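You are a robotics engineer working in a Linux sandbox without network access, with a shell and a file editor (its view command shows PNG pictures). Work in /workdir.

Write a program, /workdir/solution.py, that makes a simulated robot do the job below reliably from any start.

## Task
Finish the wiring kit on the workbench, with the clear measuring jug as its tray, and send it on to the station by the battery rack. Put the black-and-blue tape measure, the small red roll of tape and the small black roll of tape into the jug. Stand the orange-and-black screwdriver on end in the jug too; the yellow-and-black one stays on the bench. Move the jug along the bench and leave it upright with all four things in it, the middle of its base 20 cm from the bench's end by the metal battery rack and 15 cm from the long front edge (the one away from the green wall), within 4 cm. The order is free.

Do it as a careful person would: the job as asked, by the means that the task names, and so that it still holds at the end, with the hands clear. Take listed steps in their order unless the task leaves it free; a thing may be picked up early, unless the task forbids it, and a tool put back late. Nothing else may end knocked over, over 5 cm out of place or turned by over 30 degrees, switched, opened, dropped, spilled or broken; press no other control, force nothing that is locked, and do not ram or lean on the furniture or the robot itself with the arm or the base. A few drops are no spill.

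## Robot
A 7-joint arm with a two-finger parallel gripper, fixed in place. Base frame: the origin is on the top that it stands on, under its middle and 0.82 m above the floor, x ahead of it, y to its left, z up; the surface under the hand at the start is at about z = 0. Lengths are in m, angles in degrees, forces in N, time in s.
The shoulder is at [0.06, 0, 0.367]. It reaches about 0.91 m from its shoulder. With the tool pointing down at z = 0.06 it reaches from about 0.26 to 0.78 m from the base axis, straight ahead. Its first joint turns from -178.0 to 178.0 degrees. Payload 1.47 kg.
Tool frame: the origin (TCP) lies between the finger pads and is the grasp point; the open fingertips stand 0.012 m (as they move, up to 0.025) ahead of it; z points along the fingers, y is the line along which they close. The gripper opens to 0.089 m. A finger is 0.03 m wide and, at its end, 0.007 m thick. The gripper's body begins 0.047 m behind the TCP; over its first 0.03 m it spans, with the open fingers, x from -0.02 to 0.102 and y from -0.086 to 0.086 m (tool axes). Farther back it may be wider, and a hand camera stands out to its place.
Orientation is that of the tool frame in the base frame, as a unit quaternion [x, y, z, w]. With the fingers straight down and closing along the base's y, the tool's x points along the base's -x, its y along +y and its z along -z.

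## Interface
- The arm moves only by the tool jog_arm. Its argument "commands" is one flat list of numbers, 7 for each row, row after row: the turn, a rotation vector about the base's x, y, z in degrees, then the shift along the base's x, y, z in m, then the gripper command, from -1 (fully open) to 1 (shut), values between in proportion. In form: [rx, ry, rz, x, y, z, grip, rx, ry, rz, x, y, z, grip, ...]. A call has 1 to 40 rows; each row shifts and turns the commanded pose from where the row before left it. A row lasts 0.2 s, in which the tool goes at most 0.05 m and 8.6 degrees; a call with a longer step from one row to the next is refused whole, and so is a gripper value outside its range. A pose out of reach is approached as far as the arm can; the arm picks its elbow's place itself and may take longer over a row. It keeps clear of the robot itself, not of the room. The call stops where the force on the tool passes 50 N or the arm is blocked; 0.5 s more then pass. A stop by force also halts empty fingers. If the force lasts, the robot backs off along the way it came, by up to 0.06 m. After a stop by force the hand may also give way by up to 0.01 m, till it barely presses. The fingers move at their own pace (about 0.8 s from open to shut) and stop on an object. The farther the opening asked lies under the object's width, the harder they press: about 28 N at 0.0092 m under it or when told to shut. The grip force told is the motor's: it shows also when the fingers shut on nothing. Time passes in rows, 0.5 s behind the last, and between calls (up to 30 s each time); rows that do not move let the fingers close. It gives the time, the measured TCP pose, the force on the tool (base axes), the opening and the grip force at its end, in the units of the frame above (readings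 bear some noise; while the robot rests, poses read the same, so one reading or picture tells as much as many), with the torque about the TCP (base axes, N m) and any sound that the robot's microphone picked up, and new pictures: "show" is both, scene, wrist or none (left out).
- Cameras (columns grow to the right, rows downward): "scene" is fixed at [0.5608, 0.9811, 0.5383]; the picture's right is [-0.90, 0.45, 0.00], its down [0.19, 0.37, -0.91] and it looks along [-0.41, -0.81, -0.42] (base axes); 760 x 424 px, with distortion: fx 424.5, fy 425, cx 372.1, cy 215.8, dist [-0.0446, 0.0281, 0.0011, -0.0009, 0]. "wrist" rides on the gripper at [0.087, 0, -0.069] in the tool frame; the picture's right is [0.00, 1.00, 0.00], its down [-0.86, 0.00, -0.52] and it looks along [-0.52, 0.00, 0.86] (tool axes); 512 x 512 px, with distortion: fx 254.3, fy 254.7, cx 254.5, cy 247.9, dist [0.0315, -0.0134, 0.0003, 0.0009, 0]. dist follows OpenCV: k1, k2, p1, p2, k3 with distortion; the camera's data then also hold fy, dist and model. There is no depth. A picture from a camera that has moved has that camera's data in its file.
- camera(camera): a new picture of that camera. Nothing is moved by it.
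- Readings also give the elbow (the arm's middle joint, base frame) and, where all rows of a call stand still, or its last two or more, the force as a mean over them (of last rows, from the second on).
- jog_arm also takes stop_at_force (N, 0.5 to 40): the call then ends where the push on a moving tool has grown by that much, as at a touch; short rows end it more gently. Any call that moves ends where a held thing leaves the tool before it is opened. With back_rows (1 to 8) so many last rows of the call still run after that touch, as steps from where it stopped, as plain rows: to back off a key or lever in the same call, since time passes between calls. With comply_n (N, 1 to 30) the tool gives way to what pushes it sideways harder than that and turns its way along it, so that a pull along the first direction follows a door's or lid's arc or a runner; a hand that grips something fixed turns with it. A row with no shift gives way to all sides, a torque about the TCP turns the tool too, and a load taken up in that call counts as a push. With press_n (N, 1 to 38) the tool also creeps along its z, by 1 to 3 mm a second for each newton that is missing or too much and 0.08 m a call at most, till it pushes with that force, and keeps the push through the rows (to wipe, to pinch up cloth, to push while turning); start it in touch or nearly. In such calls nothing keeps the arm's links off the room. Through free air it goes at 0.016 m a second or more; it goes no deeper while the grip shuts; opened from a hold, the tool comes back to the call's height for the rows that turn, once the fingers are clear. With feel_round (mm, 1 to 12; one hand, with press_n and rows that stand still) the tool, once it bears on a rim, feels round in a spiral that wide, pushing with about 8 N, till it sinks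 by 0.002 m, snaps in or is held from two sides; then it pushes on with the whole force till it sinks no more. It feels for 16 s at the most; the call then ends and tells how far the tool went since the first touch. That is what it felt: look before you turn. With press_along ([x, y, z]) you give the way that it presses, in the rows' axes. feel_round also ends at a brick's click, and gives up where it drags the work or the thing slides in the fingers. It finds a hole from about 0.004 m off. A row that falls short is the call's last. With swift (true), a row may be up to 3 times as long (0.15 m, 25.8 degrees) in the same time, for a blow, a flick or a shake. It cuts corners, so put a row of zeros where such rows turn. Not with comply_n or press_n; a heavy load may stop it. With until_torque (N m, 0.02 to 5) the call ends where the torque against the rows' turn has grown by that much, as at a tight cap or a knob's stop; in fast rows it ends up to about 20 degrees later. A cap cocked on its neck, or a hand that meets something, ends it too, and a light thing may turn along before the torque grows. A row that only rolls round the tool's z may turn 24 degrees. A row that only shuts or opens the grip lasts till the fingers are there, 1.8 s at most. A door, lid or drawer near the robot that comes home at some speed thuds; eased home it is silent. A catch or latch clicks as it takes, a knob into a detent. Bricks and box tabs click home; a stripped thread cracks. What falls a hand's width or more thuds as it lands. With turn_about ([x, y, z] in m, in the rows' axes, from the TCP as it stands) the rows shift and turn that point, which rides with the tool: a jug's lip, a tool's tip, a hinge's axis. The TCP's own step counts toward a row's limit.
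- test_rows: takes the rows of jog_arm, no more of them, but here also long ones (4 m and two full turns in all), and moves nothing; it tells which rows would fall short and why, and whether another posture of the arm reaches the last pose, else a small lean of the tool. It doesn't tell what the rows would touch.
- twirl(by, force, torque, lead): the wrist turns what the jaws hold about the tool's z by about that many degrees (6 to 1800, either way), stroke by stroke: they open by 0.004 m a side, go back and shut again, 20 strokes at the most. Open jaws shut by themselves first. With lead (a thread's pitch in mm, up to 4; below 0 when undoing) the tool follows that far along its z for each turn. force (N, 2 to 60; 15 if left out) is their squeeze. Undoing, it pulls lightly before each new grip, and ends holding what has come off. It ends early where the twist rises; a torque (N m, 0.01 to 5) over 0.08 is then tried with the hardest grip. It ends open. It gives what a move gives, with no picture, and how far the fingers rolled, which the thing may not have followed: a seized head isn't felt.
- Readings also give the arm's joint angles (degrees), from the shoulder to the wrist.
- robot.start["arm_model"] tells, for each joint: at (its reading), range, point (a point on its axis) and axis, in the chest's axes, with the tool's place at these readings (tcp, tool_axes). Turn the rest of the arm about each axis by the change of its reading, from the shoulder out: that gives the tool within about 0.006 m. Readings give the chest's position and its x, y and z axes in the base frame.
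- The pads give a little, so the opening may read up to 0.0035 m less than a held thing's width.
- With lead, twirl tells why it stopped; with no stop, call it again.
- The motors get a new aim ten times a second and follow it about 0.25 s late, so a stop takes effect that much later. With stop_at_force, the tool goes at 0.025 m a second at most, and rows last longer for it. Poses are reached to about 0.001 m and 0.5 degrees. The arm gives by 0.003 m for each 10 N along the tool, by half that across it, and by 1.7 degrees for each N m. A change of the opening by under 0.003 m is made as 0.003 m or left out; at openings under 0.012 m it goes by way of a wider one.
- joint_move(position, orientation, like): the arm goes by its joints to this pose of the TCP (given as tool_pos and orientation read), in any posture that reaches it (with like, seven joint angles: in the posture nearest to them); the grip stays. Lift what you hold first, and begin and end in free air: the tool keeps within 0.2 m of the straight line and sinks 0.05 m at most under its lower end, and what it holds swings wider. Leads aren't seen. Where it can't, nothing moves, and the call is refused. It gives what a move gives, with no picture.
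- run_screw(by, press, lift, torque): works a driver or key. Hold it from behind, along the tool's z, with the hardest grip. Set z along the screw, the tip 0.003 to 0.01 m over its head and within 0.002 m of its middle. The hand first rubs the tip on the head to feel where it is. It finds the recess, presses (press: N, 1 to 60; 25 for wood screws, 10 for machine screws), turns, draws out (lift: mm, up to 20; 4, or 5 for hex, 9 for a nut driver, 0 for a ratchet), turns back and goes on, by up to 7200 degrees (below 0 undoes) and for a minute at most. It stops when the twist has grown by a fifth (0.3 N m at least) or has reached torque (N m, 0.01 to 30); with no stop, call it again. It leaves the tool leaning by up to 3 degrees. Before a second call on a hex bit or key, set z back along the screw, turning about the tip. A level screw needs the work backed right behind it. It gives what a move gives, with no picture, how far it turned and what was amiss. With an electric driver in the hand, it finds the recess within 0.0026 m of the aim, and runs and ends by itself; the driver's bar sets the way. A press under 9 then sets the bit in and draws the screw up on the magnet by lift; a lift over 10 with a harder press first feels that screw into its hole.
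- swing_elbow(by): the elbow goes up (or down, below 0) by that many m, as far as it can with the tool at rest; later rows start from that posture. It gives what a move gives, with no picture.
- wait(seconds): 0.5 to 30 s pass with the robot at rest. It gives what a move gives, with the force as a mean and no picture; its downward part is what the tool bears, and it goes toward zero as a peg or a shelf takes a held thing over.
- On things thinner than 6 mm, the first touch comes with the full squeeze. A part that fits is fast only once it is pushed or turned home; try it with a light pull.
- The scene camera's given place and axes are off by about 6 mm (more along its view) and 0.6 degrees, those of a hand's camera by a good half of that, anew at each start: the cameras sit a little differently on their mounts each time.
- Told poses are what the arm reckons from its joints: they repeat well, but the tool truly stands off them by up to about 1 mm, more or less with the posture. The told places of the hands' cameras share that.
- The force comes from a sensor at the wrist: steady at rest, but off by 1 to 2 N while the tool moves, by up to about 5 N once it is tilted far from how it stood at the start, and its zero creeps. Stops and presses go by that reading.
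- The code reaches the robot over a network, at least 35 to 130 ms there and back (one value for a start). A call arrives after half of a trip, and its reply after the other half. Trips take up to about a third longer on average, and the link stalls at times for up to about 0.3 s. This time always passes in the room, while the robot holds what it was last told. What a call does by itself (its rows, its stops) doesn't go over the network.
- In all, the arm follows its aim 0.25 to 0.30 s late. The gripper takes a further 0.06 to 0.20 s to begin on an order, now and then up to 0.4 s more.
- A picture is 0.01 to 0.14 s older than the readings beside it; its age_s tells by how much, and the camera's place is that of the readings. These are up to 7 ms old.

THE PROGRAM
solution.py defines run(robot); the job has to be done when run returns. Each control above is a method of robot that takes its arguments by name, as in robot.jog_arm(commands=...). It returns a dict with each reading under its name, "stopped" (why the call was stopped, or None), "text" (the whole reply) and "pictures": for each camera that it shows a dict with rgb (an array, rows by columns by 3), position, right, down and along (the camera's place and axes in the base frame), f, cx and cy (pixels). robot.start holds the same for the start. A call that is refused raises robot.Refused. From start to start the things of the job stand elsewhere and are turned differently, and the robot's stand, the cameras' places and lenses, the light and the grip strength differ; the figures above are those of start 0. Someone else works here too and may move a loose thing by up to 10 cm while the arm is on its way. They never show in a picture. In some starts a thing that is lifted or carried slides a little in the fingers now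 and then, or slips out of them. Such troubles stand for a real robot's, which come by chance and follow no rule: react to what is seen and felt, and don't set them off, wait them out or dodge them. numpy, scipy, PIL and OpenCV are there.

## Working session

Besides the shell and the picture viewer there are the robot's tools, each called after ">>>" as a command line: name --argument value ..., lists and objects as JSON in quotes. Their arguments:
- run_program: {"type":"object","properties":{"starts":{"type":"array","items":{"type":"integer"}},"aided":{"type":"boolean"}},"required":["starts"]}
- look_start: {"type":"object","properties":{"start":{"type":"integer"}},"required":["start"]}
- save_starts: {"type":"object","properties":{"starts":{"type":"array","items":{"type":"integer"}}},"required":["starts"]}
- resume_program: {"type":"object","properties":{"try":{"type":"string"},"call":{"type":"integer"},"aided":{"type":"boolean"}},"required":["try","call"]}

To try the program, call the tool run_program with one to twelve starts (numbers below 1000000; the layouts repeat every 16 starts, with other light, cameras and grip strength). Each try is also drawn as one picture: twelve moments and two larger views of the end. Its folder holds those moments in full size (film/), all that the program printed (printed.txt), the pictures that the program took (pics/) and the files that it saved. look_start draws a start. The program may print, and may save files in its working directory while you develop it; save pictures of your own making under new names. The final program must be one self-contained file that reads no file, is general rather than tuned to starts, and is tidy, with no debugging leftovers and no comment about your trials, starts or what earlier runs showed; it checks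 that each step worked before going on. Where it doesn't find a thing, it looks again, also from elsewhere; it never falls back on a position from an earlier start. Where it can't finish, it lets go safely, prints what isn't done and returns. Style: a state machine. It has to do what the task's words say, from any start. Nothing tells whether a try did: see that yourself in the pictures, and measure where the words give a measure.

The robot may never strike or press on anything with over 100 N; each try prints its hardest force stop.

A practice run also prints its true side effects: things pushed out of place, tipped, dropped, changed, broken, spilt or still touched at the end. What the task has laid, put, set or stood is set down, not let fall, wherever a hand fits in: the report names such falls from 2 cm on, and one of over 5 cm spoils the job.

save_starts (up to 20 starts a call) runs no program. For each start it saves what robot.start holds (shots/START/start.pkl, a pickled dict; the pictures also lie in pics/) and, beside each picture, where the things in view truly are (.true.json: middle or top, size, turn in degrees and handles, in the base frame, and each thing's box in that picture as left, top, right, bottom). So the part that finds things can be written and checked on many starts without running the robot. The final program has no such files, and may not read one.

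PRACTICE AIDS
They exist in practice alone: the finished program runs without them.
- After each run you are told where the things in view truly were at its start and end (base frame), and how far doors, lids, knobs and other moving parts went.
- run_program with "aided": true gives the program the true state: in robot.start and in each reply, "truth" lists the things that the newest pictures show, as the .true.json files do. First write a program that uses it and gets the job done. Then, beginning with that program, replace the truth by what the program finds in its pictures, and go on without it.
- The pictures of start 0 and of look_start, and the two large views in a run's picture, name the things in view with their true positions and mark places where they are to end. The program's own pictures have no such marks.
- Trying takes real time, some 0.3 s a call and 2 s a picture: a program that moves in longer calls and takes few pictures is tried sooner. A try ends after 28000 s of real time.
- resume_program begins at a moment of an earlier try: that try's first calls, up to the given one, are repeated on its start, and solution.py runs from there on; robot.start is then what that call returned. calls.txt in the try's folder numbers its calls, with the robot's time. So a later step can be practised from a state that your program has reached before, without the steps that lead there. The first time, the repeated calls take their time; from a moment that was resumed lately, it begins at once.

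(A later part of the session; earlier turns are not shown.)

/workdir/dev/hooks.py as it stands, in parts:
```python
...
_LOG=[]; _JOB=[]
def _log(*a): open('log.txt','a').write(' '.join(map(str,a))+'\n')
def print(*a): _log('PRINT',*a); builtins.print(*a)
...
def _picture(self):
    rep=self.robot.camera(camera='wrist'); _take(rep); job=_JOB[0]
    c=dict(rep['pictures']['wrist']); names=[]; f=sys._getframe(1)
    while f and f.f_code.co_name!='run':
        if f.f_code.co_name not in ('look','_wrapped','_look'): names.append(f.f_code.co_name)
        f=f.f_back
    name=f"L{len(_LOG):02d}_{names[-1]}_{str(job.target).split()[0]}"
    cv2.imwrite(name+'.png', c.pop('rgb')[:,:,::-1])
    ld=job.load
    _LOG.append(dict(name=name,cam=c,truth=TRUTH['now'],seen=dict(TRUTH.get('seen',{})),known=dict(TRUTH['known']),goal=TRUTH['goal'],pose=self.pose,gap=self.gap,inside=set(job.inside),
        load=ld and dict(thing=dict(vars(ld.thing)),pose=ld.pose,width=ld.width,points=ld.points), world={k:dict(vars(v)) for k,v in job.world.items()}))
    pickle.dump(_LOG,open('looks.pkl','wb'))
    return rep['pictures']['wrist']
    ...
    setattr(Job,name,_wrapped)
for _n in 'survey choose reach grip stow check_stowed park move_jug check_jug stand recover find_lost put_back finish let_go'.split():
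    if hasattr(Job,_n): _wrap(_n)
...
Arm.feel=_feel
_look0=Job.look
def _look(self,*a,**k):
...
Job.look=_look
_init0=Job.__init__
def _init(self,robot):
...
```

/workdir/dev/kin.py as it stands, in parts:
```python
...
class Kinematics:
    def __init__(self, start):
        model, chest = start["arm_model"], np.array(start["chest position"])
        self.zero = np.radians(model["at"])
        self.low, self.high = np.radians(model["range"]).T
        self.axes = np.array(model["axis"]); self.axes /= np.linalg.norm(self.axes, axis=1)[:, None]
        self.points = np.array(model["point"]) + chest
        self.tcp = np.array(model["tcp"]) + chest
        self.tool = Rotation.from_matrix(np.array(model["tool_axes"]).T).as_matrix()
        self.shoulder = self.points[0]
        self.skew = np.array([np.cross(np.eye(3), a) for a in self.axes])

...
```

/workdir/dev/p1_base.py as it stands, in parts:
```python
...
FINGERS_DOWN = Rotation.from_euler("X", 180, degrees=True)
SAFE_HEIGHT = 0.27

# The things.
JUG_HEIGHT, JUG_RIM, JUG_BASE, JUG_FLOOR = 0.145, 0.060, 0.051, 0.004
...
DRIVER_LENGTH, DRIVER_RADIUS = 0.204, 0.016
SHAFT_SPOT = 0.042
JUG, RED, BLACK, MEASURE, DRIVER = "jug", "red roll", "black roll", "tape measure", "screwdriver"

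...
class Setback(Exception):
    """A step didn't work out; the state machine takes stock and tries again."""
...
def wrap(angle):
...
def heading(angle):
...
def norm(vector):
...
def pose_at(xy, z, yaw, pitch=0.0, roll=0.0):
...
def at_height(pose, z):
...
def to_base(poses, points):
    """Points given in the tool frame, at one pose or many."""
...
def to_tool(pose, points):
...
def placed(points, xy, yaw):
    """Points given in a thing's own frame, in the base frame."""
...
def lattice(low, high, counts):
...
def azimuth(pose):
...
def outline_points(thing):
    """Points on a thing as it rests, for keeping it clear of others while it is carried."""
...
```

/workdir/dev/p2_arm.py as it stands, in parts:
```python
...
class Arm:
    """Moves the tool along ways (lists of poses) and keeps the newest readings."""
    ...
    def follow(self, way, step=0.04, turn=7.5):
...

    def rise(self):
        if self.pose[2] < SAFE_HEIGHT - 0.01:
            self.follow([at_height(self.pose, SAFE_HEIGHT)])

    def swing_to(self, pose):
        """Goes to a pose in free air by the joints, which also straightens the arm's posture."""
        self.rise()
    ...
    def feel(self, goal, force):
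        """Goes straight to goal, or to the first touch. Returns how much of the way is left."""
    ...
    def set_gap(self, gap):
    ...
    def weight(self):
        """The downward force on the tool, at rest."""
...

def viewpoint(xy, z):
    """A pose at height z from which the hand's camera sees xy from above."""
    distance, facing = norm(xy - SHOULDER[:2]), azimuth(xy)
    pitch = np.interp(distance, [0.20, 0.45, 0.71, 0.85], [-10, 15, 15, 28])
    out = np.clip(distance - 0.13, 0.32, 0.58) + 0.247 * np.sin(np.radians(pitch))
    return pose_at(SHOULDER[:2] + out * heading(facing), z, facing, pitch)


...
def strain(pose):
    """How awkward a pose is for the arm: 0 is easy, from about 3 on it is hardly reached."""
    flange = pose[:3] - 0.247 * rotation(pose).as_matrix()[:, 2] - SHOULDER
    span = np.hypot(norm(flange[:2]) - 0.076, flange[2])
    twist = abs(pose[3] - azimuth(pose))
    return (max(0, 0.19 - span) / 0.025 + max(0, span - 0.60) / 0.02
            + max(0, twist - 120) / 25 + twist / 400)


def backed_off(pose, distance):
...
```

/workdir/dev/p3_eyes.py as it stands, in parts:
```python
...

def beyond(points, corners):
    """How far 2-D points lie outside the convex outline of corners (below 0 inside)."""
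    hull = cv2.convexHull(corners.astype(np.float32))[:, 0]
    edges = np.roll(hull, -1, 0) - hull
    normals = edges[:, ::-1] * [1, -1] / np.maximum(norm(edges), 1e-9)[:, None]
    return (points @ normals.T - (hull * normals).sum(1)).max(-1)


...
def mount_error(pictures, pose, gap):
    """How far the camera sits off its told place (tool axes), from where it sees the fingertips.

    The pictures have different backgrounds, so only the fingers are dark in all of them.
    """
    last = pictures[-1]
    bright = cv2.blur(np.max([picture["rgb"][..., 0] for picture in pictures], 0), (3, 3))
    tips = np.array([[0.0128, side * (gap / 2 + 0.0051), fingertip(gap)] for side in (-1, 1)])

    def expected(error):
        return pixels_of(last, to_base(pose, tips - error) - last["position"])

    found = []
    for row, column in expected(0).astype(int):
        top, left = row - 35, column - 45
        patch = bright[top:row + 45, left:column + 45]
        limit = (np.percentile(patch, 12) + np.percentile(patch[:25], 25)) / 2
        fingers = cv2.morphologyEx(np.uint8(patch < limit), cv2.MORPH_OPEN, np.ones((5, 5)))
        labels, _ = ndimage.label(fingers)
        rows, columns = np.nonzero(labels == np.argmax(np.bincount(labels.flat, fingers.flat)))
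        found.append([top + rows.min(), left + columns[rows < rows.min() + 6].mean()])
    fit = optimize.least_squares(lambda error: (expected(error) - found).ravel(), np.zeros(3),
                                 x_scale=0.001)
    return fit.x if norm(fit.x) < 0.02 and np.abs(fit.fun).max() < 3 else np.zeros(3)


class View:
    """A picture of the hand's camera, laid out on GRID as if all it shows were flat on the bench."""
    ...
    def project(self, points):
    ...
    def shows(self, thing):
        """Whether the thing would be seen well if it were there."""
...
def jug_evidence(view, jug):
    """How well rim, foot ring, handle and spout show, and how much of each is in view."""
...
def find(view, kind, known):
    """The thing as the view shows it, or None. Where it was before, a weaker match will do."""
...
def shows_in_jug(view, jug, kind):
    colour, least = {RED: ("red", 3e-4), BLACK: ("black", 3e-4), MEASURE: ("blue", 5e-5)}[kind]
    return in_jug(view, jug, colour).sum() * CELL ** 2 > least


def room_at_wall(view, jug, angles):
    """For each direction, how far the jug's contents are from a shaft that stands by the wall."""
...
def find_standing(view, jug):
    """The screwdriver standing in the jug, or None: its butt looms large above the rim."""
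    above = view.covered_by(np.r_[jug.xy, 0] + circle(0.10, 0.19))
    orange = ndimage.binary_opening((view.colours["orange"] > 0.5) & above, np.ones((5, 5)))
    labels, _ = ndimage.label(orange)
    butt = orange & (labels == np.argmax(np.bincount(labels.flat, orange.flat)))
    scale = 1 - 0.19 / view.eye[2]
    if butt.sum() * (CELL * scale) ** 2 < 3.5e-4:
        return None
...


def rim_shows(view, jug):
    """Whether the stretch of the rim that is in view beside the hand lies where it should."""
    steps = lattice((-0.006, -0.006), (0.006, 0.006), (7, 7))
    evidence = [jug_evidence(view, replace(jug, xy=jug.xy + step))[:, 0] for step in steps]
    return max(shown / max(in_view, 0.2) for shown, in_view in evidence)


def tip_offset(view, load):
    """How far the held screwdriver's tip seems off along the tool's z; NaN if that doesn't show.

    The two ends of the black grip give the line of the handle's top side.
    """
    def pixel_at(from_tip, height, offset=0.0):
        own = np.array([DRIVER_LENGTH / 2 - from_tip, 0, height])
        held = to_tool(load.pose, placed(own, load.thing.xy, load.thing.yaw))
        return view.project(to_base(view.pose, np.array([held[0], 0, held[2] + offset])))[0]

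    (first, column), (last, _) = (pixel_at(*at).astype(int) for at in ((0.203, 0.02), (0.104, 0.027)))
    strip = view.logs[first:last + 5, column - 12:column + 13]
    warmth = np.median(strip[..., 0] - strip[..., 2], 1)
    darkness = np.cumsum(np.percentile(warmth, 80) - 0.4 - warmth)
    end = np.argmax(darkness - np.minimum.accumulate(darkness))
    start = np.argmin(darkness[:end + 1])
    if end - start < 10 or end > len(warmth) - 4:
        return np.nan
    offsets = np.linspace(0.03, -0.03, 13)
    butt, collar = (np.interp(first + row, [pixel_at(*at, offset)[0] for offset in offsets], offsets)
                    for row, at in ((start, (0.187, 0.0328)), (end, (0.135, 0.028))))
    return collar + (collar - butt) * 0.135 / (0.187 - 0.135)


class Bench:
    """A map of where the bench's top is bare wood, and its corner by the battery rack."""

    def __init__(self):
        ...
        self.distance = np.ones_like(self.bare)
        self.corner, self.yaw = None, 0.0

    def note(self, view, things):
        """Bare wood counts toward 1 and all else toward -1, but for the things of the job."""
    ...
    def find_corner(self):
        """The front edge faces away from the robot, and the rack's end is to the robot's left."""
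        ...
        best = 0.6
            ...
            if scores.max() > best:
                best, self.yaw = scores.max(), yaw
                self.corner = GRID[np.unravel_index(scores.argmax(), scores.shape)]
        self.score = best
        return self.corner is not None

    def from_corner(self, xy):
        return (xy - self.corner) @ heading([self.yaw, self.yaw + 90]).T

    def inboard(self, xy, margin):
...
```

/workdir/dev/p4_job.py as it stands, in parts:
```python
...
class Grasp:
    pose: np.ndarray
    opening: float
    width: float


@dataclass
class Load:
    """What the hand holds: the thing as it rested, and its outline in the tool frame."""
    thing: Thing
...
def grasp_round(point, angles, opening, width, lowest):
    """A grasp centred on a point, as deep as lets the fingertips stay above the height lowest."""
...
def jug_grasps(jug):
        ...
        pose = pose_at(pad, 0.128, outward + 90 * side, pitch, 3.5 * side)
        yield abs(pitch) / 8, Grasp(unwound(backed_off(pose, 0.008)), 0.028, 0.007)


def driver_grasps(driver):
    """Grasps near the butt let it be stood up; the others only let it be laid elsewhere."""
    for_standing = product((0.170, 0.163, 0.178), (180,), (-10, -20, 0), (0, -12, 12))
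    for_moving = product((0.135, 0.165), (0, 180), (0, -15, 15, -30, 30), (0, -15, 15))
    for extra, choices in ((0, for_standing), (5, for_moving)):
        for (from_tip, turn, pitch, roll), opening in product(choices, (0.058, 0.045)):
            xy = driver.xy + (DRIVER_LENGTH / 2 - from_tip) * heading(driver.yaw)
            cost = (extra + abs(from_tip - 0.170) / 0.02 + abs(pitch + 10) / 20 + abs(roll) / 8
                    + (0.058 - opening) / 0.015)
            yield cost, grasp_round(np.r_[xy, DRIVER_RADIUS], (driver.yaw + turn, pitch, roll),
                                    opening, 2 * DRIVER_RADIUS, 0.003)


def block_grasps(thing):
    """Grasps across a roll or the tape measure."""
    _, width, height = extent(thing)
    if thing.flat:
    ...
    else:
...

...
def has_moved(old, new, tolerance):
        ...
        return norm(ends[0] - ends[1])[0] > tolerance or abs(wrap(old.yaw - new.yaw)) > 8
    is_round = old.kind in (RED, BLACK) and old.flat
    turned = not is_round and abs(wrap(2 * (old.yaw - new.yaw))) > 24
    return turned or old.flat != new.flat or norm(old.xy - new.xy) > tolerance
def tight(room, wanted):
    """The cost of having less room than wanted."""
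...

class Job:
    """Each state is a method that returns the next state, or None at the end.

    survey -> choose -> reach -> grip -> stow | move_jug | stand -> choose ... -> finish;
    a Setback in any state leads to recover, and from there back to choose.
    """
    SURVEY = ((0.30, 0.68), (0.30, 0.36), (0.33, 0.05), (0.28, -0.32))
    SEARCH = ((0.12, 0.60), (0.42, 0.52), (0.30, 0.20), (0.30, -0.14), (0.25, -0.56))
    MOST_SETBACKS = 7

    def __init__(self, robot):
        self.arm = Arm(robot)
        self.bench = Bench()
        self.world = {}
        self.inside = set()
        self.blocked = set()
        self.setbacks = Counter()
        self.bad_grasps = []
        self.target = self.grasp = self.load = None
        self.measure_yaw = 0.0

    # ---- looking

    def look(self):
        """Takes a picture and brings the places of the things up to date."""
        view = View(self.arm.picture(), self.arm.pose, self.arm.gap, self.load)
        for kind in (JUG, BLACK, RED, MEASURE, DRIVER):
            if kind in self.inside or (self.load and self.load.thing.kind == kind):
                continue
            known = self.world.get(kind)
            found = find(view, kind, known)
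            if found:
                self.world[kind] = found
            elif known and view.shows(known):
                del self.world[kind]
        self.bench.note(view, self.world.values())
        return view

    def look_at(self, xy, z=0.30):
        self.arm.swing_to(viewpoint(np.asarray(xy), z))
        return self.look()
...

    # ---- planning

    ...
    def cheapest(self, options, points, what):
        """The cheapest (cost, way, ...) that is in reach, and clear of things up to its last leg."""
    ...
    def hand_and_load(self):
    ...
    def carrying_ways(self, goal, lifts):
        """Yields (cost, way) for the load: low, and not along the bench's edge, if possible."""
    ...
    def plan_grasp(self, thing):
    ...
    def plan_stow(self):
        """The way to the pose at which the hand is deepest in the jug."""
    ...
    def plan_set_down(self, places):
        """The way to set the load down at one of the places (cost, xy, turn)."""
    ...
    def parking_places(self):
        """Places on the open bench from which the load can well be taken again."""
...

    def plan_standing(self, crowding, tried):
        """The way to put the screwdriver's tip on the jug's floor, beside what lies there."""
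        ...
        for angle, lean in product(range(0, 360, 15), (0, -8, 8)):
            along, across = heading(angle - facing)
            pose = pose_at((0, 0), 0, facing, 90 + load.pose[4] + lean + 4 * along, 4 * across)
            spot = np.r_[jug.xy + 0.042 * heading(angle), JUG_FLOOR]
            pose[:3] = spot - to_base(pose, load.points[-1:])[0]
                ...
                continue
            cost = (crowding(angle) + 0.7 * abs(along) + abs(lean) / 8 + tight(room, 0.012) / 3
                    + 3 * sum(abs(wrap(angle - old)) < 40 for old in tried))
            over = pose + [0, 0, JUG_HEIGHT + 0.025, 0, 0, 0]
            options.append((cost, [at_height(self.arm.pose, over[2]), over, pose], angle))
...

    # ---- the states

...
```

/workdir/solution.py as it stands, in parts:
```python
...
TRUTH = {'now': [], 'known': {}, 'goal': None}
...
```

```bash
cd /workdir; python - <<'EOF'
p='dev/p3_eyes.py'; s=open(p).read()
old=s[s.index("def rim_shows(view, jug):"):s.index("class Bench:")]
s=s.replace(old,'''def rim_shows(view, jug):
    """Whether the stretch of the rim that is in view beside the hand lies where it should."""
    steps = lattice((-0.006, -0.006), (0.006, 0.006), (7, 7))
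    evidence = [jug_evidence(view, replace(jug, xy=jug.xy + step))[:, 0] for step in steps]
    return any(shown > 0.3 * max(in_view, 0.2) for shown, in_view in evidence)


def sits_straight(view, load):
    """Whether the held screwdriver's tip is still where it was, by the ends of its black grip."""
    def pixel_at(from_tip, height, sag=0.0):
        own = np.array([DRIVER_LENGTH / 2 - from_tip, 0, height])
        held = to_tool(load.pose, placed(own, load.thing.xy, load.thing.yaw))
        return view.project(to_base(view.pose, np.array([held[0], 0, held[2] + sag])))[0]

    def sag_at(row, *place):
        sags = np.linspace(0.03, -0.03, 13)
        return np.interp(row, [pixel_at(*place, sag)[0] for sag in sags], sags)

    (first, column), (last, _) = np.int32([pixel_at(0.203, 0.02), pixel_at(0.104, 0.027)])
    strip = view.logs[max(first, 0):last + 8, column - 12:column + 13]
    warmth = np.median(strip[..., 0] - strip[..., 2], 1)
    rows = first + np.flatnonzero(largest_part(warmth < np.percentile(warmth, 80) - 0.4))
    if len(rows) < 10:
        return False
    butt, collar = sag_at(rows[0] - 1, 0.187, 0.0328), sag_at(rows[-1], 0.135, 0.028)
    tip = collar + (collar - butt) * 0.135 / (0.187 - 0.135)
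    return abs(tip) < 0.02 and abs(collar - butt) < 0.007


''')
s=s.replace('''    orange = ndimage.binary_opening((view.colours["orange"] > 0.5) & above, np.ones((5, 5)))
    labels, _ = ndimage.label(orange)
    butt = orange & (labels == np.argmax(np.bincount(labels.flat, orange.flat)))
''','''    butt = largest_part(ndimage.binary_opening((view.colours["orange"] > 0.5) & above,
                                               np.ones((5, 5))))
''')
s=s.replace('''        fingers = cv2.morphologyEx(np.uint8(patch < limit), cv2.MORPH_OPEN, np.ones((5, 5)))
        labels, _ = ndimage.label(fingers)
        rows, columns = np.nonzero(labels == np.argmax(np.bincount(labels.flat, fingers.flat)))
''','''        rows, columns = np.nonzero(largest_part(ndimage.binary_opening(patch < limit,
                                                                       np.ones((5, 5)))))
        if not len(rows):
            return np.zeros(3)
''')
s=s.replace('''def beyond(points, corners):''','''def largest_part(mask):
    labels, _ = ndimage.label(mask)
    return mask & (labels == np.argmax(np.bincount(labels.flat, mask.flat)))


def beyond(points, corners):''')
s=s.replace('BLACK: ("black", 3e-4)','BLACK: ("black", 1e-3)').replace("        self.score = best\n","")
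s=s.replace('''        self.corner, self.yaw = None, 0.0
''','''        self.corner = self.axes = None
''').replace('''                best, self.yaw = scores.max(), yaw
''','''                best, self.axes = scores.max(), heading([yaw, yaw + 90])
''').replace("heading([self.yaw, self.yaw + 90]).T","self.axes.T").replace('''heading([self.yaw,
                                                                                  self.yaw + 90])''',"self.axes")
open(p,'w').write(s)

p='dev/p1_base.py'; s=open(p).read()
s=s.replace("SAFE_HEIGHT = 0.27\n","SAFE_HEIGHT, LOOK_HEIGHT, RAISED_HEIGHT = 0.27, 0.36, 0.42\n")
s=s.replace("SHAFT_SPOT = 0.042\n","SHAFT_SPOT = 0.042  # how far from the jug's axis the screwdriver's tip is set down\n")
open(p,'w').write(s)

p='dev/p2_arm.py'; s=open(p).read()
s=s.replace('''    def rise(self):
        if self.pose[2] < SAFE_HEIGHT - 0.01:
            self.follow([at_height(self.pose, SAFE_HEIGHT)])
''','''    def rise(self):
        """Goes up into free air; higher with the hand level, as the screwdriver may hang in it."""
        height = SAFE_HEIGHT if self.pose[4] < 45 else RAISED_HEIGHT
        if self.pose[2] < height - 0.01:
            self.follow([at_height(self.pose, height)])
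''')
s=s.replace('''def viewpoint(xy, z):
    """A pose at height z from which''','''def viewpoint(xy):
    """A pose from which''').replace("out * heading(facing), z, facing, pitch)","out * heading(facing), LOOK_HEIGHT, facing, pitch)")
s=s.replace("max(0, span - 0.60) / 0.02","max(0, span - 0.615) / 0.015")
open(p,'w').write(s)

p='dev/p4_job.py'; s=open(p).read()
def sub(a,b,new):
    global s
    i=s.index(a); j=s.index(b,i) if b else len(s); s=s[:i]+new+s[j:]
s=s.replace("0.028, 0.007)","0.028, 0.005)")
sub("def driver_grasps(driver):","def block_grasps",'''def driver_grasps(driver):
    """Grasps near the butt let it be stood up; the others only let it be laid elsewhere."""
    for_standing = product((0.170, 0.163, 0.178), (180,), (-10, -3), (0,))
    for_moving = product((0.115, 0.14, 0.165), (0, 180), (0, -15, 15, -30, 30), (0, -15, 15))
    for stands, choices in ((True, for_standing), (False, for_moving)):
        for (from_tip, turn, pitch, roll), spare in product(choices, (0.026, 0.014)):
            xy = driver.xy + (DRIVER_LENGTH / 2 - from_tip) * heading(driver.yaw)
            width = np.interp(from_tip, (0.125, 0.165), (0.025, 2 * DRIVER_RADIUS))
            grasp = grasp_round(np.r_[xy, DRIVER_RADIUS], (driver.yaw + turn, pitch, roll),
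                                width + spare, width, 0.003)
            cost = abs(from_tip - 0.170) / 0.02 if stands else 4 + abs(from_tip - 0.14) / 0.04
            cost += abs(pitch + 10) / 20 + abs(roll) / 8 + (0.026 - spare) / 0.015
            yield cost, replace(grasp, stands=stands)


''')
s=s.replace('''    opening: float
    width: float


@dataclass
class Load''','''    opening: float
    width: float
    stands: bool = False


@dataclass
class Load''')
sub("class Job:","    # ---- planning",'''class Job:
    """Each state is a method that returns the next state, or None at the end.

    survey -> choose -> reach -> grip -> stow -> check_stowed -> choose       (rolls, tape measure)
                                      -> move_jug -> check_jug -> choose      (jug)
                                      -> bring -> aim -> stand -> check_jug   (screwdriver)
    choose -> leave -> report once nothing is left to do. A Setback leads to recover.
    """
    SURVEY = ((0.30, 0.68), (0.30, 0.36), (0.33, 0.05), (0.28, -0.32))
    SEARCH = ((0.12, 0.60), (0.42, 0.52), (0.30, 0.20), (0.30, -0.14), (0.25, -0.56))
    MOST_SETBACKS = 9

    def __init__(self, robot):
        self.arm = Arm(robot)
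        self.bench = Bench()
        self.mount = np.zeros(3)
        self.world = {}
        self.inside = set()
        self.blocked = set()
        self.setbacks = Counter()
        self.bad_grasps = []
        self.target = self.grasp = self.load = self.wall_room = self.doubted_jug = None
        self.measure_yaw = 0.0

    # ---- looking

    def view(self):
        return View(self.arm.picture(), self.arm.pose, self.arm.gap, self.load, self.mount)

    def study(self, view):
        """Brings the places of the things up to date from a view from above."""
        for kind in [JUG] if self.load else [JUG, *self.loose()]:
            known, jug = self.world.get(kind), self.world.get(JUG)
            found = find(view, kind, known)
            if found and jug and kind != JUG and norm(found.xy - jug.xy) < JUG_BASE:
                found = None
            if known and view.shows(known):
                del self.world[kind]
            if found and (kind not in self.world or found.score > known.score):
                self.world[kind] = found
        self.bench.note(view, self.world.values())
        return view

    def look_at(self, xy):
        self.arm.swing_to(viewpoint(np.asarray(xy)))
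        return self.study(self.view())

    def still_there(self, kind, tolerance):
        """Looks for one thing from where the hand is; one that doesn't show is forgotten."""
        known = self.world.pop(kind)
        found = find(self.view(), kind, known)
        if found:
            self.world[kind] = found
        return found is not None and not has_moved(known, found, tolerance)

    def seek(self, kind):
        """Finds a thing, first where it was last, then all over the bench; ends above it."""
        first = self.world[kind].xy if kind in self.world else self.arm.pose[:2]
        for xy in [first] + sorted(self.SURVEY + self.SEARCH, key=lambda xy: norm(xy - first)):
            view = self.look_at(xy)
            if kind in self.world and norm(self.world[kind].xy - xy) > 0.04:
                view = self.look_at(self.world[kind].xy)
            if kind in self.world:
                return view
        self.setbacks[self.target] += 3
        raise Setback(f"the {kind} is nowhere to be seen")

''')
sub("    def plan_standing(self, crowding, tried):","            along, across",'''    def plan_standing(self, tried):
        """The way to put the screwdriver's tip on the jug's floor, beside what lies there."""
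        jug, load, options = self.world[JUG], self.load, []
        facing, points = azimuth(jug.xy), self.hand_and_load()
        for (angle, free), lean in product(self.wall_room.items(), (0, -8, 8)):
''')
s=s.replace("jug.xy + 0.042 * heading(angle)","jug.xy + SHAFT_SPOT * heading(angle)")
s=s.replace('''            cost = (crowding(angle) + 0.7 * abs(along) + abs(lean) / 8 + tight(room, 0.012) / 3
                    + 3 * sum(abs(wrap(angle - old)) < 40 for old in tried))
            over = pose + [0, 0, JUG_HEIGHT + 0.025, 0, 0, 0]''','''            cost = (tight(free, 0.015) + 0.7 * abs(along) + abs(lean) / 8 + tight(room, 0.012) / 3
                    + 3 * sum(abs(wrap(angle - old)) < 40 for old in tried))
            over = pose + [0, 0, JUG_HEIGHT + 0.04, 0, 0, 0]''')
sub("    # ---- the states",None,'''    # ---- handling

    def holding(self):
        return self.load is not None and self.arm.gap > max(self.load.width - 0.009, 0.002)

    def check_hold(self):
        self.arm.weight()
        if not self.holding():
            raise Setback(f"the {self.target} slipped out of the fingers")

    def check_seat(self, view):
        if not (self.holding() and sits_straight(view, self.load)):
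            raise Setback("the screwdriver has shifted in the fingers")

    def let_go(self, extra):
        self.arm.set_gap(self.load.width + extra)
        self.load = None

    def set_down(self, places):
        arm, thing = self.arm, self.load.thing
        way, xy, turn = self.plan_set_down(places)
        resting = arm.pose[2] < self.load.pose[2] + 0.005
        unloaded = arm.weight()
        arm.follow(way[:1], step=0.01)
        if thing.kind == JUG and resting and arm.weight() - unloaded < 0.5:
            raise Setback("the jug didn't come up")
        arm.follow(way[1:-1], step=0.025, turn=4.0)
        self.check_hold()
        arm.feel(way[-1] - [0, 0, 0.002, 0, 0, 0], 7 if thing.kind == JUG else 4)
        self.let_go(0.016)
        self.world[thing.kind] = replace(thing, xy=xy, yaw=thing.yaw + turn)
        arm.follow([backed_off(arm.pose, 0.05)], step=0.02)

    def loose(self):
        return [kind for kind in (BLACK, RED, MEASURE, DRIVER) if kind not in self.inside]

    def left_to_do(self):
        jug, slack = self.world.get(JUG), 0.028 if DRIVER in self.inside else 0.016
        there = jug and self.bench.corner is not None and norm(jug.xy - self.bench.goal()) < slack
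        return self.loose() + [JUG] * (not there)

    # ---- the states

    def survey(self):
        """Looks over the bench for the things, for what else lies there, and for its corner."""
        arm, pictures, poses = self.arm, [], []
        for xy in self.SURVEY:
            arm.swing_to(viewpoint(np.array(xy)))
            pictures.append(arm.picture())
            poses.append(arm.pose)
        self.mount = mount_error([arm.robot.start["pictures"]["wrist"], *pictures], arm.pose, arm.gap)
        for picture, pose in zip(pictures, poses):
            self.study(View(picture, pose, arm.gap, None, self.mount))
        for xy in self.SEARCH:
            if self.bench.find_corner():
                self.seek(JUG)
                return self.choose
            self.look_at(xy)
        raise Setback("the bench's corner isn't to be seen")

    def choose(self):
        """The screwdriver comes last: standing in the jug, it is in the hand's way."""
        if self.bench.corner is None:
            return self.survey if self.setbacks[None] < 2 else self.leave
        left = [kind for kind in self.left_to_do() if self.setbacks[kind] < self.MOST_SETBACKS]
        if not left:
            return self.leave
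        self.target = min(left, key=lambda kind: (kind == DRIVER, kind in self.blocked,
                                                  self.setbacks[kind] * (kind in self.blocked)))
        if JUG not in self.world:
            self.seek(JUG)
            return self.choose
        return self.reach

    def reach(self):
        """Brings the open fingers round the target, checking on it as they come closer."""
        arm, kind = self.arm, self.target
        self.seek(kind)
        for tolerance in (0.003, 0.004, 0.005, 0.006, 0.007):
            way, self.grasp = self.plan_grasp(self.world[kind])
            arm.follow(way[:-1])
            arm.set_gap(self.grasp.opening)
            if self.still_there(kind, tolerance):
                return self.close_in
            if kind not in self.world:
                break
        self.bad_grasps.append(self.grasp.pose)
        raise Setback(f"the {kind} isn't where it was")

    def close_in(self):
        """The jug and the screwdriver don't show well between the fingers; the grip tells."""
        kind = self.target
        short = self.arm.feel(self.grasp.pose, 9 if kind == DRIVER else 5)
        if short > 0.005:
            problem = f"the fingers met something on the way to the {kind}"
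        elif kind not in (JUG, DRIVER) and not self.still_there(kind, 0.012):
            problem = f"the {kind} isn't between the fingers"
        else:
            return self.grip
        self.bad_grasps.append(self.grasp.pose)
        raise Setback(problem)

    def grip(self):
        arm, kind, grasp = self.arm, self.target, self.grasp
        arm.set_gap(0.0)
        if not 0.85 * grasp.width - 0.002 < arm.gap < grasp.width + 0.012:
            self.bad_grasps.append(grasp.pose)
            arm.set_gap(grasp.opening)
            raise Setback(f"the fingers missed the {kind}")
        thing = self.world.pop(kind)
        points = to_tool(arm.pose, outline_points(thing))
        if kind != JUG:
            points[:, 1] -= points[:, 1].mean()
        self.load = Load(thing, arm.pose, arm.gap, points)
        if kind == DRIVER:
            return self.bring if grasp.stands else self.park
        return self.move_jug if kind == JUG else self.stow

    def stow(self):
        """Lowers the load into the jug as far as the hand goes, and lets go."""
        arm = self.arm
        for tolerance in (0.003, 0.003, 0.004, 0.005, 0.005):
            if JUG not in self.world:
                self.seek(JUG)
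            way = self.plan_stow()
            arm.follow(way[:-1])
            if not self.still_there(JUG, tolerance):
                continue
            jug = self.world[JUG]
            if arm.feel(way[-1], 3) > 0.002:
                arm.follow([arm.pose + [0, 0, 0.002, 0, 0, 0]])
            self.check_hold()
            sunk = to_base(arm.pose, self.load.points)[:, 2].min() < JUG_HEIGHT - 0.005
            if self.still_there(JUG, 0.015) and sunk:
                if self.target == MEASURE:
                    self.measure_yaw = arm.pose[3] - jug.yaw
                self.let_go(0.007)
                return self.check_stowed
            arm.follow(way[-2:-1])
        raise Setback(f"the {self.target} doesn't go into the jug")

    def check_stowed(self):
        self.inside.add(self.target)
        if not shows_in_jug(self.seek(JUG), self.world[JUG], self.target):
            self.inside.remove(self.target)
            raise Setback(f"the {self.target} isn't to be seen in the jug")
        self.blocked.clear()
        return self.choose

    def park(self):
        """Lays the load where there is room to take it again."""
        self.set_down(self.parking_places())
        self.setbacks[self.target] += 1
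        return self.choose

    def move_jug(self):
        """The tape measure is turned to point at the robot: that leaves room at its sides."""
        jug, goal, places = self.load.thing, self.bench.goal(), []
        if DRIVER in self.inside:
            self.world.pop(DRIVER, None)
        for turn in range(-180, 180, 15):
            handle = jug.yaw + turn - azimuth(goal)
            cost = 3 * abs(heading(handle + self.measure_yaw)[1]) + (abs(wrap(handle)) > 140)
            places.append((cost * (DRIVER not in self.inside), goal, turn))
        try:
            self.set_down(places)
        except Blocked:
            self.set_down(self.parking_places())
        self.setbacks[JUG] += 1
        self.blocked.clear()
        return self.check_jug

    def check_jug(self):
        """Measures where the jug stands, and whether the screwdriver stands in it."""
        view = self.seek(JUG)
        if DRIVER in self.inside:
            standing = find_standing(view, self.world[JUG])
            if standing is None:
                self.inside.remove(DRIVER)
                self.world.pop(DRIVER, None)
                self.target = DRIVER
                raise Setback("the screwdriver doesn't stand in the jug")
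            self.world[DRIVER] = standing
        return self.choose

    def bring(self):
        """Carries the screwdriver low over the bench, up to the jug."""
        xy = self.world[JUG].xy
        ready = pose_at(xy - 0.2 * heading(azimuth(xy)), 0.15, azimuth(xy), self.load.pose[4])
        way, = self.cheapest(self.carrying_ways(ready, (0.06, 0.12, 0.2)), self.hand_and_load(),
                             "carry the screwdriver")
        self.arm.follow(way)
        return self.aim

    def aim(self):
        """Looks for room in the jug, then turns the screwdriver tip down, well short of it."""
        view = self.seek(JUG)
        self.check_seat(view)
        jug, angles = self.world[JUG], np.arange(0, 360, 15)
        self.wall_room = dict(zip(angles, room_at_wall(view, jug, angles)))
        facing = azimuth(jug.xy)
        self.arm.swing_to(pose_at(jug.xy - 0.15 * heading(facing), RAISED_HEIGHT, facing, 78))
        return self.stand

    def stand(self):
        """Feels for the jug's floor with the screwdriver's tip, and lets go there."""
        arm, jug, tried = self.arm, self.world[JUG], []
        for allowed in (0.010, 0.016, 0.022, 0.028):
            way, angle = self.plan_standing(tried)
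            arm.follow(way[:-1])
            self.check_seat(self.view())
            if arm.feel(way[-1] - [0, 0, 0.01, 0, 0, 0], 3) - 0.01 < allowed:
                break
            tried.append(angle)
            arm.follow(way[-2:-1], step=0.02)
        else:
            raise Setback("the screwdriver's tip doesn't get down to the jug's floor")
        seen_twice = self.doubted_jug and not has_moved(self.doubted_jug, jug, 0.005)
        if not (seen_twice or rim_shows(self.view(), jug)):
            self.doubted_jug = jug
            self.setbacks[DRIVER] += 1
            return self.aim if self.setbacks[DRIVER] < self.MOST_SETBACKS else self.put_back
        self.let_go(0.022)
        self.inside.add(DRIVER)
        arm.follow([backed_off(arm.pose, 0.07)], step=0.02)
        return self.check_jug

    def recover(self):
        """Frees the hand; a thing that slipped out is looked for where it fell."""
        arm = self.arm
        arm.weight()
        if self.holding():
            return self.put_back
        lost, self.load = self.load, None
        if lost:
            arm.set_gap(lost.width + 0.016)
        if arm.pose[2] < 0.12:
            arm.follow([backed_off(arm.pose, 0.06)], step=0.02)
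        if not lost:
            return self.choose
        self.look_at(arm.pose[:2])
        return self.choose if self.target in self.world else self.find_lost

    def find_lost(self):
        """What isn't on the bench may have fallen into the jug."""
        view, kind = self.seek(JUG), self.target
        if kind in self.world:
            return self.choose
        jug = self.world[JUG]
        if find_standing(view, jug) if kind == DRIVER else shows_in_jug(view, jug, kind):
            self.inside.add(kind)
        return self.check_jug

    def put_back(self):
        """Sets the load down again: the jug where it hangs, other things on the open bench."""
        arm, load = self.arm, self.load
        if load.thing.kind == JUG:
            arm.feel(at_height(arm.pose, load.pose[2] - 0.002), 7)
            self.let_go(0.016)
            return self.recover
        if arm.pose[4] > 45:
            arm.swing_to(viewpoint(arm.pose[:2]))
        self.set_down([*self.parking_places(), (3, load.thing.xy, 0)])
        return self.choose

    def leave(self):
        """Lowers whatever is still held until it touches, lets go and takes the hand clear."""
        if self.holding():
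            self.arm.feel(at_height(self.arm.pose, self.load.pose[2] - 0.002), 7)
            self.let_go(0.016)
        self.arm.rise()
        return self.report

    def report(self):
        left = self.left_to_do()
        for kind in left:
            print("Not done: the jug isn't at its place." if kind == JUG
                  else f"Not done: the {kind} isn't in the jug.")
        if not left:
            print("Done: the jug stands at its place with all four things in it.")

    def after(self, state, setback):
        """The state that follows a setback in state."""
        print(f"Setback: {setback}")
        self.setbacks[self.target] += 1
        if isinstance(setback, Blocked):
            self.blocked.add(self.target)
        if state == self.leave:
            return self.report
        return self.leave if self.setbacks[self.target] > self.MOST_SETBACKS + 5 else self.recover


def run(robot):
    job = Job(robot)
    state = job.survey
    while state:
        try:
            state = state()
        except (Setback, robot.Refused) as setback:
            state = job.after(state, setback)
''')
s=s.replace('''    is_round = old.kind in (RED, BLACK) and old.flat
''','''    is_round = old.kind == JUG or (old.kind in (RED, BLACK) and old.flat)
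''')
open(p,'w').write(s)

p='dev/hooks.py'; s=open(p).read()
s=s.replace("('look','_wrapped','_look')","('_wrapped',)")
s=s.replace("'survey choose reach grip stow check_stowed park move_jug check_jug stand recover find_lost put_back finish let_go'","'survey reach close_in grip stow check_stowed park move_jug check_jug bring aim stand recover find_lost put_back leave let_go'")
i=s.index("_look0=Job.look"); j=s.index("_init0=Job")
s=s[:i]+'''def _desc(kind,th):
    tr=TRUTH.get('known',{}).get(kind); e=''
    if tr:
        xy=np.array(tr['centre'][:2])-(kind==JUG)*0.0145*heading(tr['yaw']); e=' e%.0f'%(1000*norm(xy-th.xy))
        if kind in (JUG,DRIVER,MEASURE): e+=' y%.0f'%(wrap(th.yaw-tr['yaw']) if kind!=MEASURE else wrap(2*(th.yaw-tr['yaw']))/2)
    return '%s(%.3f %.3f %.0f%s s%.2f%s)'%(kind[:3],*th.xy,wrap(th.yaw),'' if th.flat else ' up',th.score,e)
_study0=Job.study
def _study(self,view):
    t=time.process_time(); v=_study0(self,view)
    _log('  study',_LOG[-1]['name'],'%.1fs'%(time.process_time()-t),*[_desc(k,th) for k,th in self.world.items()]); return v
Job.study=_study
_still0=Job.still_there
def _still(self,kind,tol):
    r=_still0(self,kind,tol); _log('  still',_LOG[-1]['name'],r,_desc(kind,self.world[kind]) if kind in self.world else 'GONE'); return r
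Job.still_there=_still
def _logged(name):
    f=globals()[name]
    def g(*a):
        r=f(*a); _log('  '+name,_LOG[-1]['name'],r); return r
    globals()[name]=g
for _n in ('rim_shows','sits_straight','mount_error','find_standing','shows_in_jug'): _logged(_n)
'''+s[j:]
open(p,'w').write(s)
EOF
dev/build.sh dev; python -m pyflakes solution.py 2>/dev/null | head; time (OMP_NUM_THREADS=1 python dev/t_all.py A 007_start1 '008_start1*' 008_start20 2>&1 | tail -3 )
```

```text
1457 solution.py
    for k in S.LEAST: S.LEAST[k]=0
             ^^^^^^^
AttributeError: module 'sol' has no attribute 'LEAST'
real	0m0.626s
user	0m0.479s
sys	0m0.079s
```

```bash
cd /workdir; sed -i '/S.LEAST/d' dev/t_all.py; (OMP_NUM_THREADS=1 python dev/t_all.py A 007_start1 '008_start1*' 008_start20 & OMP_NUM_THREADS=1 python dev/t_all.py B '008_start2[1-4]'; wait); python dev/t_rep.py | sed 's/np.float64//g' | cut -c1-700
```

```text
== jug 338 shown 122 ok 111 score [0.513, 0.523, 0.568, 0.668] err [1.627, 2.501, 4.083, 4.17] flatwrong 0
   yaw [1.0, 4.0, 137.5, 177.0]
   missed [('start18/L22_reach_jug', 0, (0.47)), ('start20/L01_survey_None', 0, (0.49)), ('start20/L02_survey_None', 0, (0.49)), ('start20/L10_reach_red', 0, (0.37)), ('start20/L26_reach_jug', 0, (0.43)), ('start21/L23_reach_jug', 0, (0.55)), ('start22/L10_reach_red', 0, (0.47)), ('start22/L26_reach_jug', 0, (0.41)), ('start23/L22_reach_jug', 0, (0.48)), ('start23/L23_reach_jug', 0, (0.39))]
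   low [('start23/L13_stow_red', (0.51)), ('start23/L37_check_jug_ju', (0.52)), ('start22/L02_survey_None', (0.52)), ('start23/L36_check_jug_ju', (0.53)), ('start23/L21_check_stowed', (0.54))]
   false []
== black roll 63 shown 45 ok 34 score [0.533, 0.564, 0.65, 0.714] err [2.066, 3.959, 5.086, 5.357] flatwrong 0
   missed [('_start1/L05_reach_black', 0, (0.72)), ('_start1/L06_reach_black', 0, (0.69)), ('start18/L05_reach_black', 0, (0.69)), ('start18/L06_reach_black', 0, (0.68)), ('start19/L06_reach_black', 0, (0.62)), ('start20/L06_reach_black', 0, (0.61)), ('start21/L05_reach_black', 0, (0.64)), ('start21/L06_reach_black', 0, (0.62)), ('start22/L06_reach_black', 0, (0.6)), ('start23/L06_reach_black', 0, (0.71))]
   low [('start21/L04_reach_black', (0.53)), ('start21/L00_survey_None', (0.58)), ('start21/L01_survey_None', (0.63)), ('start16/L00_survey_None', (0.65)), ('start16/L06_reach_black', (0.66))]
   false []
== red roll 99 shown 56 ok 46 score [0.617, 0.632, 0.659, 0.757] err [2.012, 3.901, 6.601, 7.127] flatwrong 0
   missed [('_start1/L12_reach_red', 0, (0.78)), ('start16/L12_reach_red', 0, (0.82)), ('start18/L12_reach_red', 0, (0.79)), ('start19/L12_reach_red', 0, (0.79)), ('start20/L11_reach_red', 0, (0.8)), ('start20/L12_reach_red', 0, (0.81)), ('start21/L12_reach_red', 0, (0.79)), ('start22/L12_reach_red', 0, (0.81)), ('start23/L12_reach_red', 0, (0.73)), ('start24/L12_reach_red', 0, (0.72))]
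   low [('start19/L01_survey_None', (0.62)), ('start22/L00_survey_None', (0.63)), ('start19/L04_reach_black', (0.64)), ('_start1/L00_survey_None', (0.64)), ('start21/L01_survey_None', (0.66))]
   false []
== tape measure 143 shown 74 ok 73 score [0.671, 0.706, 0.75, 0.808] err [2.74, 6.192, 12.792, 13.524] flatwrong 3
   yaw [3.446, 35.875, 80.742, 87.756]
   missed [('start22/L18_reach_tape', (0.82), (0.77))]
   low [('start21/L04_reach_black', (0.67)), ('start20/L00_survey_None', (0.7)), ('_start1/L17_reach_tape', (0.72)), ('start23/L04_reach_black', (0.73)), ('start18/L10_reach_red', (0.73))]
   false [('start22/L18_reach_tape', (0.82), [0.33, 0.39], (0.022)), ('start16/L05_reach_black', (0.56), [0.27, 0.54], (0.036)), ('start20/L05_reach_black', (0.56), [0.25, 0.37], (0.016)), ('start22/L11_reach_red', (0.55), [0.31, 0.37], (0.026)), ('start19/L05_reach_black', (0.54), [0.36, 0.72], (0.039))]
== screwdriver 238 shown 61 ok 57 score [0.506, 0.511, 0.568, 0.702] err [2.364, 4.516, 7.737, 8.111] flatwrong 0
   yaw [0.625, 2.775, 3.204, 3.7]
   missed [('_start1/L27_reach_screwd', 0, (0.45)), ('start20/L31_reach_screwd', 0, (0.42)), ('start22/L01_survey_None', 0, (0.24)), ('start22/L09_check_stowed', 0, (0.41))]
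   low [('start18/L09_check_stowed', (0.51)), ('start16/L22_reach_jug', (0.51)), ('start22/L25_check_stowed', (0.53)), ('start18/L15_check_stowed', (0.54)), ('start22/L26_reach_jug', (0.56))]
   false [('start22/L15_check_stowed', (0.53), [0.22, -0.03], (0.106))]
```

>>> run_program --starts '[25,26,27]' --aided true

```text
start 25: the program ran to its end; ended at 189 s after 123 calls; force stops 0; side effects: none; picture: runs/011_start25/film.png
truly, at the start (base frame, m): tape measure middle [0.354, 0.354, 0.033], turned 69.0 degrees; measuring jug middle [0.257, 0.087, 0.073], turned -122.0 degrees; insulating tape middle [0.25, 0.267, 0.01], turned 130.0 degrees; insulating tape middle [0.347, 0.483, 0.01], turned -10.0 degrees; cross screwdriver middle [0.328, -0.393, 0.015], turned 9.0 degrees; right red link clamp middle [0.135, 0.311, 0.007], turned -90.0 degrees; wing nut of the right red link clamp middle [0.118, 0.341, 0.008], turned to -0.0 degrees (shut 0.0, open 180.0); wing nut of the black inverter clamp middle [0.127, 0.4, 0.008], turned to 0.0 degrees (shut 0.0, open 180.0); right black link clamp middle [0.065, 0.311, 0.007], turned -90.0 degrees; wing nut of the right black link clamp middle [0.048, 0.341, 0.008], turned to -0.0 degrees (shut 0.0, open 180.0); black inverter clamp middle [0.11, 0.429, 0.007], turned 90.0 degrees; red post cover middle [-0.204, 0.299, 0.188], turned 0.0 degrees; red meter probe middle [-0.029, 0.239, 0.008], turned 144.0 degrees
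truly, at the end (base frame, m): tape measure middle [0.255, 0.622, 0.075], turned 77.0 degrees; measuring jug middle [0.267, 0.604, 0.073], turned -107.0 degrees; insulating tape middle [0.255, 0.622, 0.032], turned 140.0 degrees; insulating tape middle [0.256, 0.62, 0.013], turned -3.0 degrees; cross screwdriver middle [0.283, 0.587, 0.101], turned 69.0 degrees; black inverter clamp middle [0.11, 0.429, 0.007], turned 90.0 degrees; wing nut of the black inverter clamp middle [0.127, 0.4, 0.008], turned to 0.0 degrees (shut 0.0, open 180.0); wing nut of the right red link clamp middle [0.118, 0.341, 0.008], turned to -0.0 degrees (shut 0.0, open 180.0); spanner middle [0.094, 0.735, 0.004], turned 155.0 degrees; right red link clamp middle [0.135, 0.311, 0.007], turned -90.0 degrees
truly, parts that move: wing nut of the right red link clamp turns from 0 (shut) to 180 (open) degrees: -0 at the start, -0 to -0 on the way, -0 at the end; wing nut of the black inverter clamp turns from 0 (shut) to 180 (open) degrees: 0 at the start, 0 to 0 on the way, 0 at the end; wing nut of the right black link clamp turns from 0 (shut) to 180 (open) degrees: -0 at the start, -0 to -0 on the way, -0 at the end; multimeter dial turns from -50 (shut) to 50 (open) degrees: 0 at the start, 0 to 0 on the way, 0 at the end; wing nut of the left red link clamp turns from 0 (shut) to 180 (open) degrees: 0 at the start, 0 to 0 on the way, 0 at the end; wing nut of the left black link clamp turns from 0 (shut) to 180 (open) degrees: 0 at the start, 0 to 0 on the way, 0 at the end; right bench drawer slides from 0 (shut) to 360 (open) mm: 0 at the start, 0 to 0 on the way, 0 at the end; middle bench drawer slides from 0 (shut) to 360 (open) mm: 0 at the start, 0 to 0 on the way, 0 at the end
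Done: the jug stands at its place with all four things in it.

start 26: the program ran to its end; ended at 316 s after 204 calls; force stops 0; side effects: none; picture: runs/011_start26/film.png
truly, at the start (base frame, m): tape measure middle [0.342, 0.614, 0.033], turned -126.0 degrees; measuring jug middle [0.258, 0.118, 0.073], turned 28.0 degrees; insulating tape middle [0.393, 0.45, 0.01], turned -11.0 degrees; insulating tape middle [0.175, 0.6, 0.01], turned -147.0 degrees; cross screwdriver middle [0.242, -0.219, 0.015], turned 55.0 degrees; workbench top [0.0, -0.13, 0.0], turned 90.0 degrees; red post cover middle [-0.204, 0.299, 0.188], turned 0.0 degrees; black inverter clamp middle [0.11, 0.429, 0.007], turned 90.0 degrees; red inverter lead middle [-0.116, 0.413, 0.007]; black inverter lead middle [-0.042, 0.611, 0.006]; wing nut of the right black link clamp middle [0.048, 0.341, 0.008], turned to -0.0 degrees (shut 0.0, open 180.0); red inverter clamp middle [-0.151, 0.51, 0.007], turned 0.0 degrees; wing nut of the black inverter clamp middle [0.127, 0.4, 0.008], turned to 0.0 degrees (shut 0.0, open 180.0)
truly, at the end (base frame, m): tape measure middle [0.282, 0.621, 0.075], turned -116.0 degrees; measuring jug middle [0.289, 0.637, 0.073], turned 56.0 degrees; insulating tape middle [0.283, 0.627, 0.032], turned 24.0 degrees; insulating tape middle [0.283, 0.625, 0.013], turned -126.0 degrees; cross screwdriver middle [0.311, 0.607, 0.102], turned 56.0 degrees; workbench top [0.0, -0.13, 0.0], turned 90.0 degrees; black inverter clamp middle [0.11, 0.429, 0.007], turned 90.0 degrees; wing nut of the black inverter clamp middle [0.127, 0.4, 0.008], turned to 0.0 degrees (shut 0.0, open 180.0); spanner middle [0.094, 0.735, 0.004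], turned 155.0 degrees; wing nut of the right red link clamp middle [0.118, 0.341, 0.008], turned to 0.0 degrees (shut 0.0, open 180.0); right red link clamp middle [0.135, 0.311, 0.007], turned -90.0 degrees
truly, parts that move: wing nut of the right black link clamp turns from 0 (shut) to 180 (open) degrees: -0 at the start, -0 to -0 on the way, -0 at the end; wing nut of the black inverter clamp turns from 0 (shut) to 180 (open) degrees: 0 at the start, 0 to 0 on the way, 0 at the end; wing nut of the right red link clamp turns from 0 (shut) to 180 (open) degrees: -0 at the start, -0 to -0 on the way, 0 at the end; multimeter dial turns from -50 (shut) to 50 (open) degrees: 0 at the start, 0 to 0 on the way, 0 at the end; wing nut of the left red link clamp turns from 0 (shut) to 180 (open) degrees: 0 at the start, 0 to 0 on the way, -0 at the end; wing nut of the left black link clamp turns from 0 (shut) to 180 (open) degrees: 0 at the start, 0 to 0 on the way, 0 at the end; right bench drawer slides from 0 (shut) to 360 (open) mm: 0 at the start, 0 to 0 on the way, 0 at the end; middle bench drawer slides from 0 (shut) to 360 (open) mm: 0 at the start, 0 to 0 on the way, 0 at the end
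Setback: the fingers met something on the way to the red roll
Setback: the arm was stopped: stopped in row 6: the held thing left the tool; the commanded pose is now the measured one
Setback: the arm was stopped: stopped in row 5: the held thing left the tool; the commanded pose is now the measured one
Setback: the fingers met something on the way to the screwdriver
Setback: the fingers met something on the way to the screwdriver
Setback: the fingers met something on the way to the screwdriver
Done: the jug stands at its place with all four things in it.

start 27: the program ran to its end; ended at 202 s after 122 calls; force stops 0; side effects: none; picture: runs/011_start27/film.png
truly, at the start (base frame, m): tape measure middle [0.35, 0.473, 0.033], turned 161.0 degrees; measuring jug middle [0.27, 0.046, 0.073], turned 76.0 degrees; insulating tape middle [0.223, 0.275, 0.01], turned 85.0 degrees; insulating tape middle [0.319, 0.324, 0.01], turned -80.0 degrees; cross screwdriver middle [0.327, -0.381, 0.015], turned 21.0 degrees
truly, at the end (base frame, m): tape measure middle [0.277, 0.623, 0.075], turned 76.0 degrees; measuring jug middle [0.284, 0.608, 0.073], turned -29.0 degrees; insulating tape middle [0.278, 0.625, 0.032], turned -24.0 degrees; insulating tape middle [0.28, 0.627, 0.013], turned 154.0 degrees; cross screwdriver middle [0.241, 0.602, 0.098], turned 90.0 degrees; black inverter clamp middle [0.11, 0.429, 0.007], turned 90.0 degrees; wing nut of the black inverter clamp middle [0.127, 0.4, 0.008], turned to 0.0 degrees (shut 0.0, open 180.0); wing nut of the right red link clamp middle [0.118, 0.341, 0.008], turned to -0.0 degrees (shut 0.0, open 180.0); spanner middle [0.094, 0.735, 0.004], turned 155.0 degrees; right red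 link clamp middle [0.135, 0.311, 0.007], turned -90.0 degrees
truly, parts that move: wing nut of the black inverter clamp turns from 0 (shut) to 180 (open) degrees: 0 at the start, 0 to 0 on the way, 0 at the end; wing nut of the right red link clamp turns from 0 (shut) to 180 (open) degrees: -0 at the start, -0 to -0 on the way, -0 at the end; wing nut of the right black link clamp turns from 0 (shut) to 180 (open) degrees: -0 at the start, -0 to -0 on the way, -0 at the end; multimeter dial turns from -50 (shut) to 50 (open) degrees: 0 at the start, 0 to 0 on the way, 0 at the end; wing nut of the left red link clamp turns from 0 (shut) to 180 (open) degrees: 0 at the start, 0 to 0 on the way, 0 at the end; wing nut of the left black link clamp turns from 0 (shut) to 180 (open) degrees: 0 at the start, 0 to 0 on the way, 0 at the end; right bench drawer slides from 0 (shut) to 360 (open) mm: 0 at the start, 0 to 0 on the way, 0 at the end; middle bench drawer slides from 0 (shut) to 360 (open) mm: 0 at the start, 0 to 0 on the way, 0 at the end
Done: the jug stands at its place with all four things in it.
```

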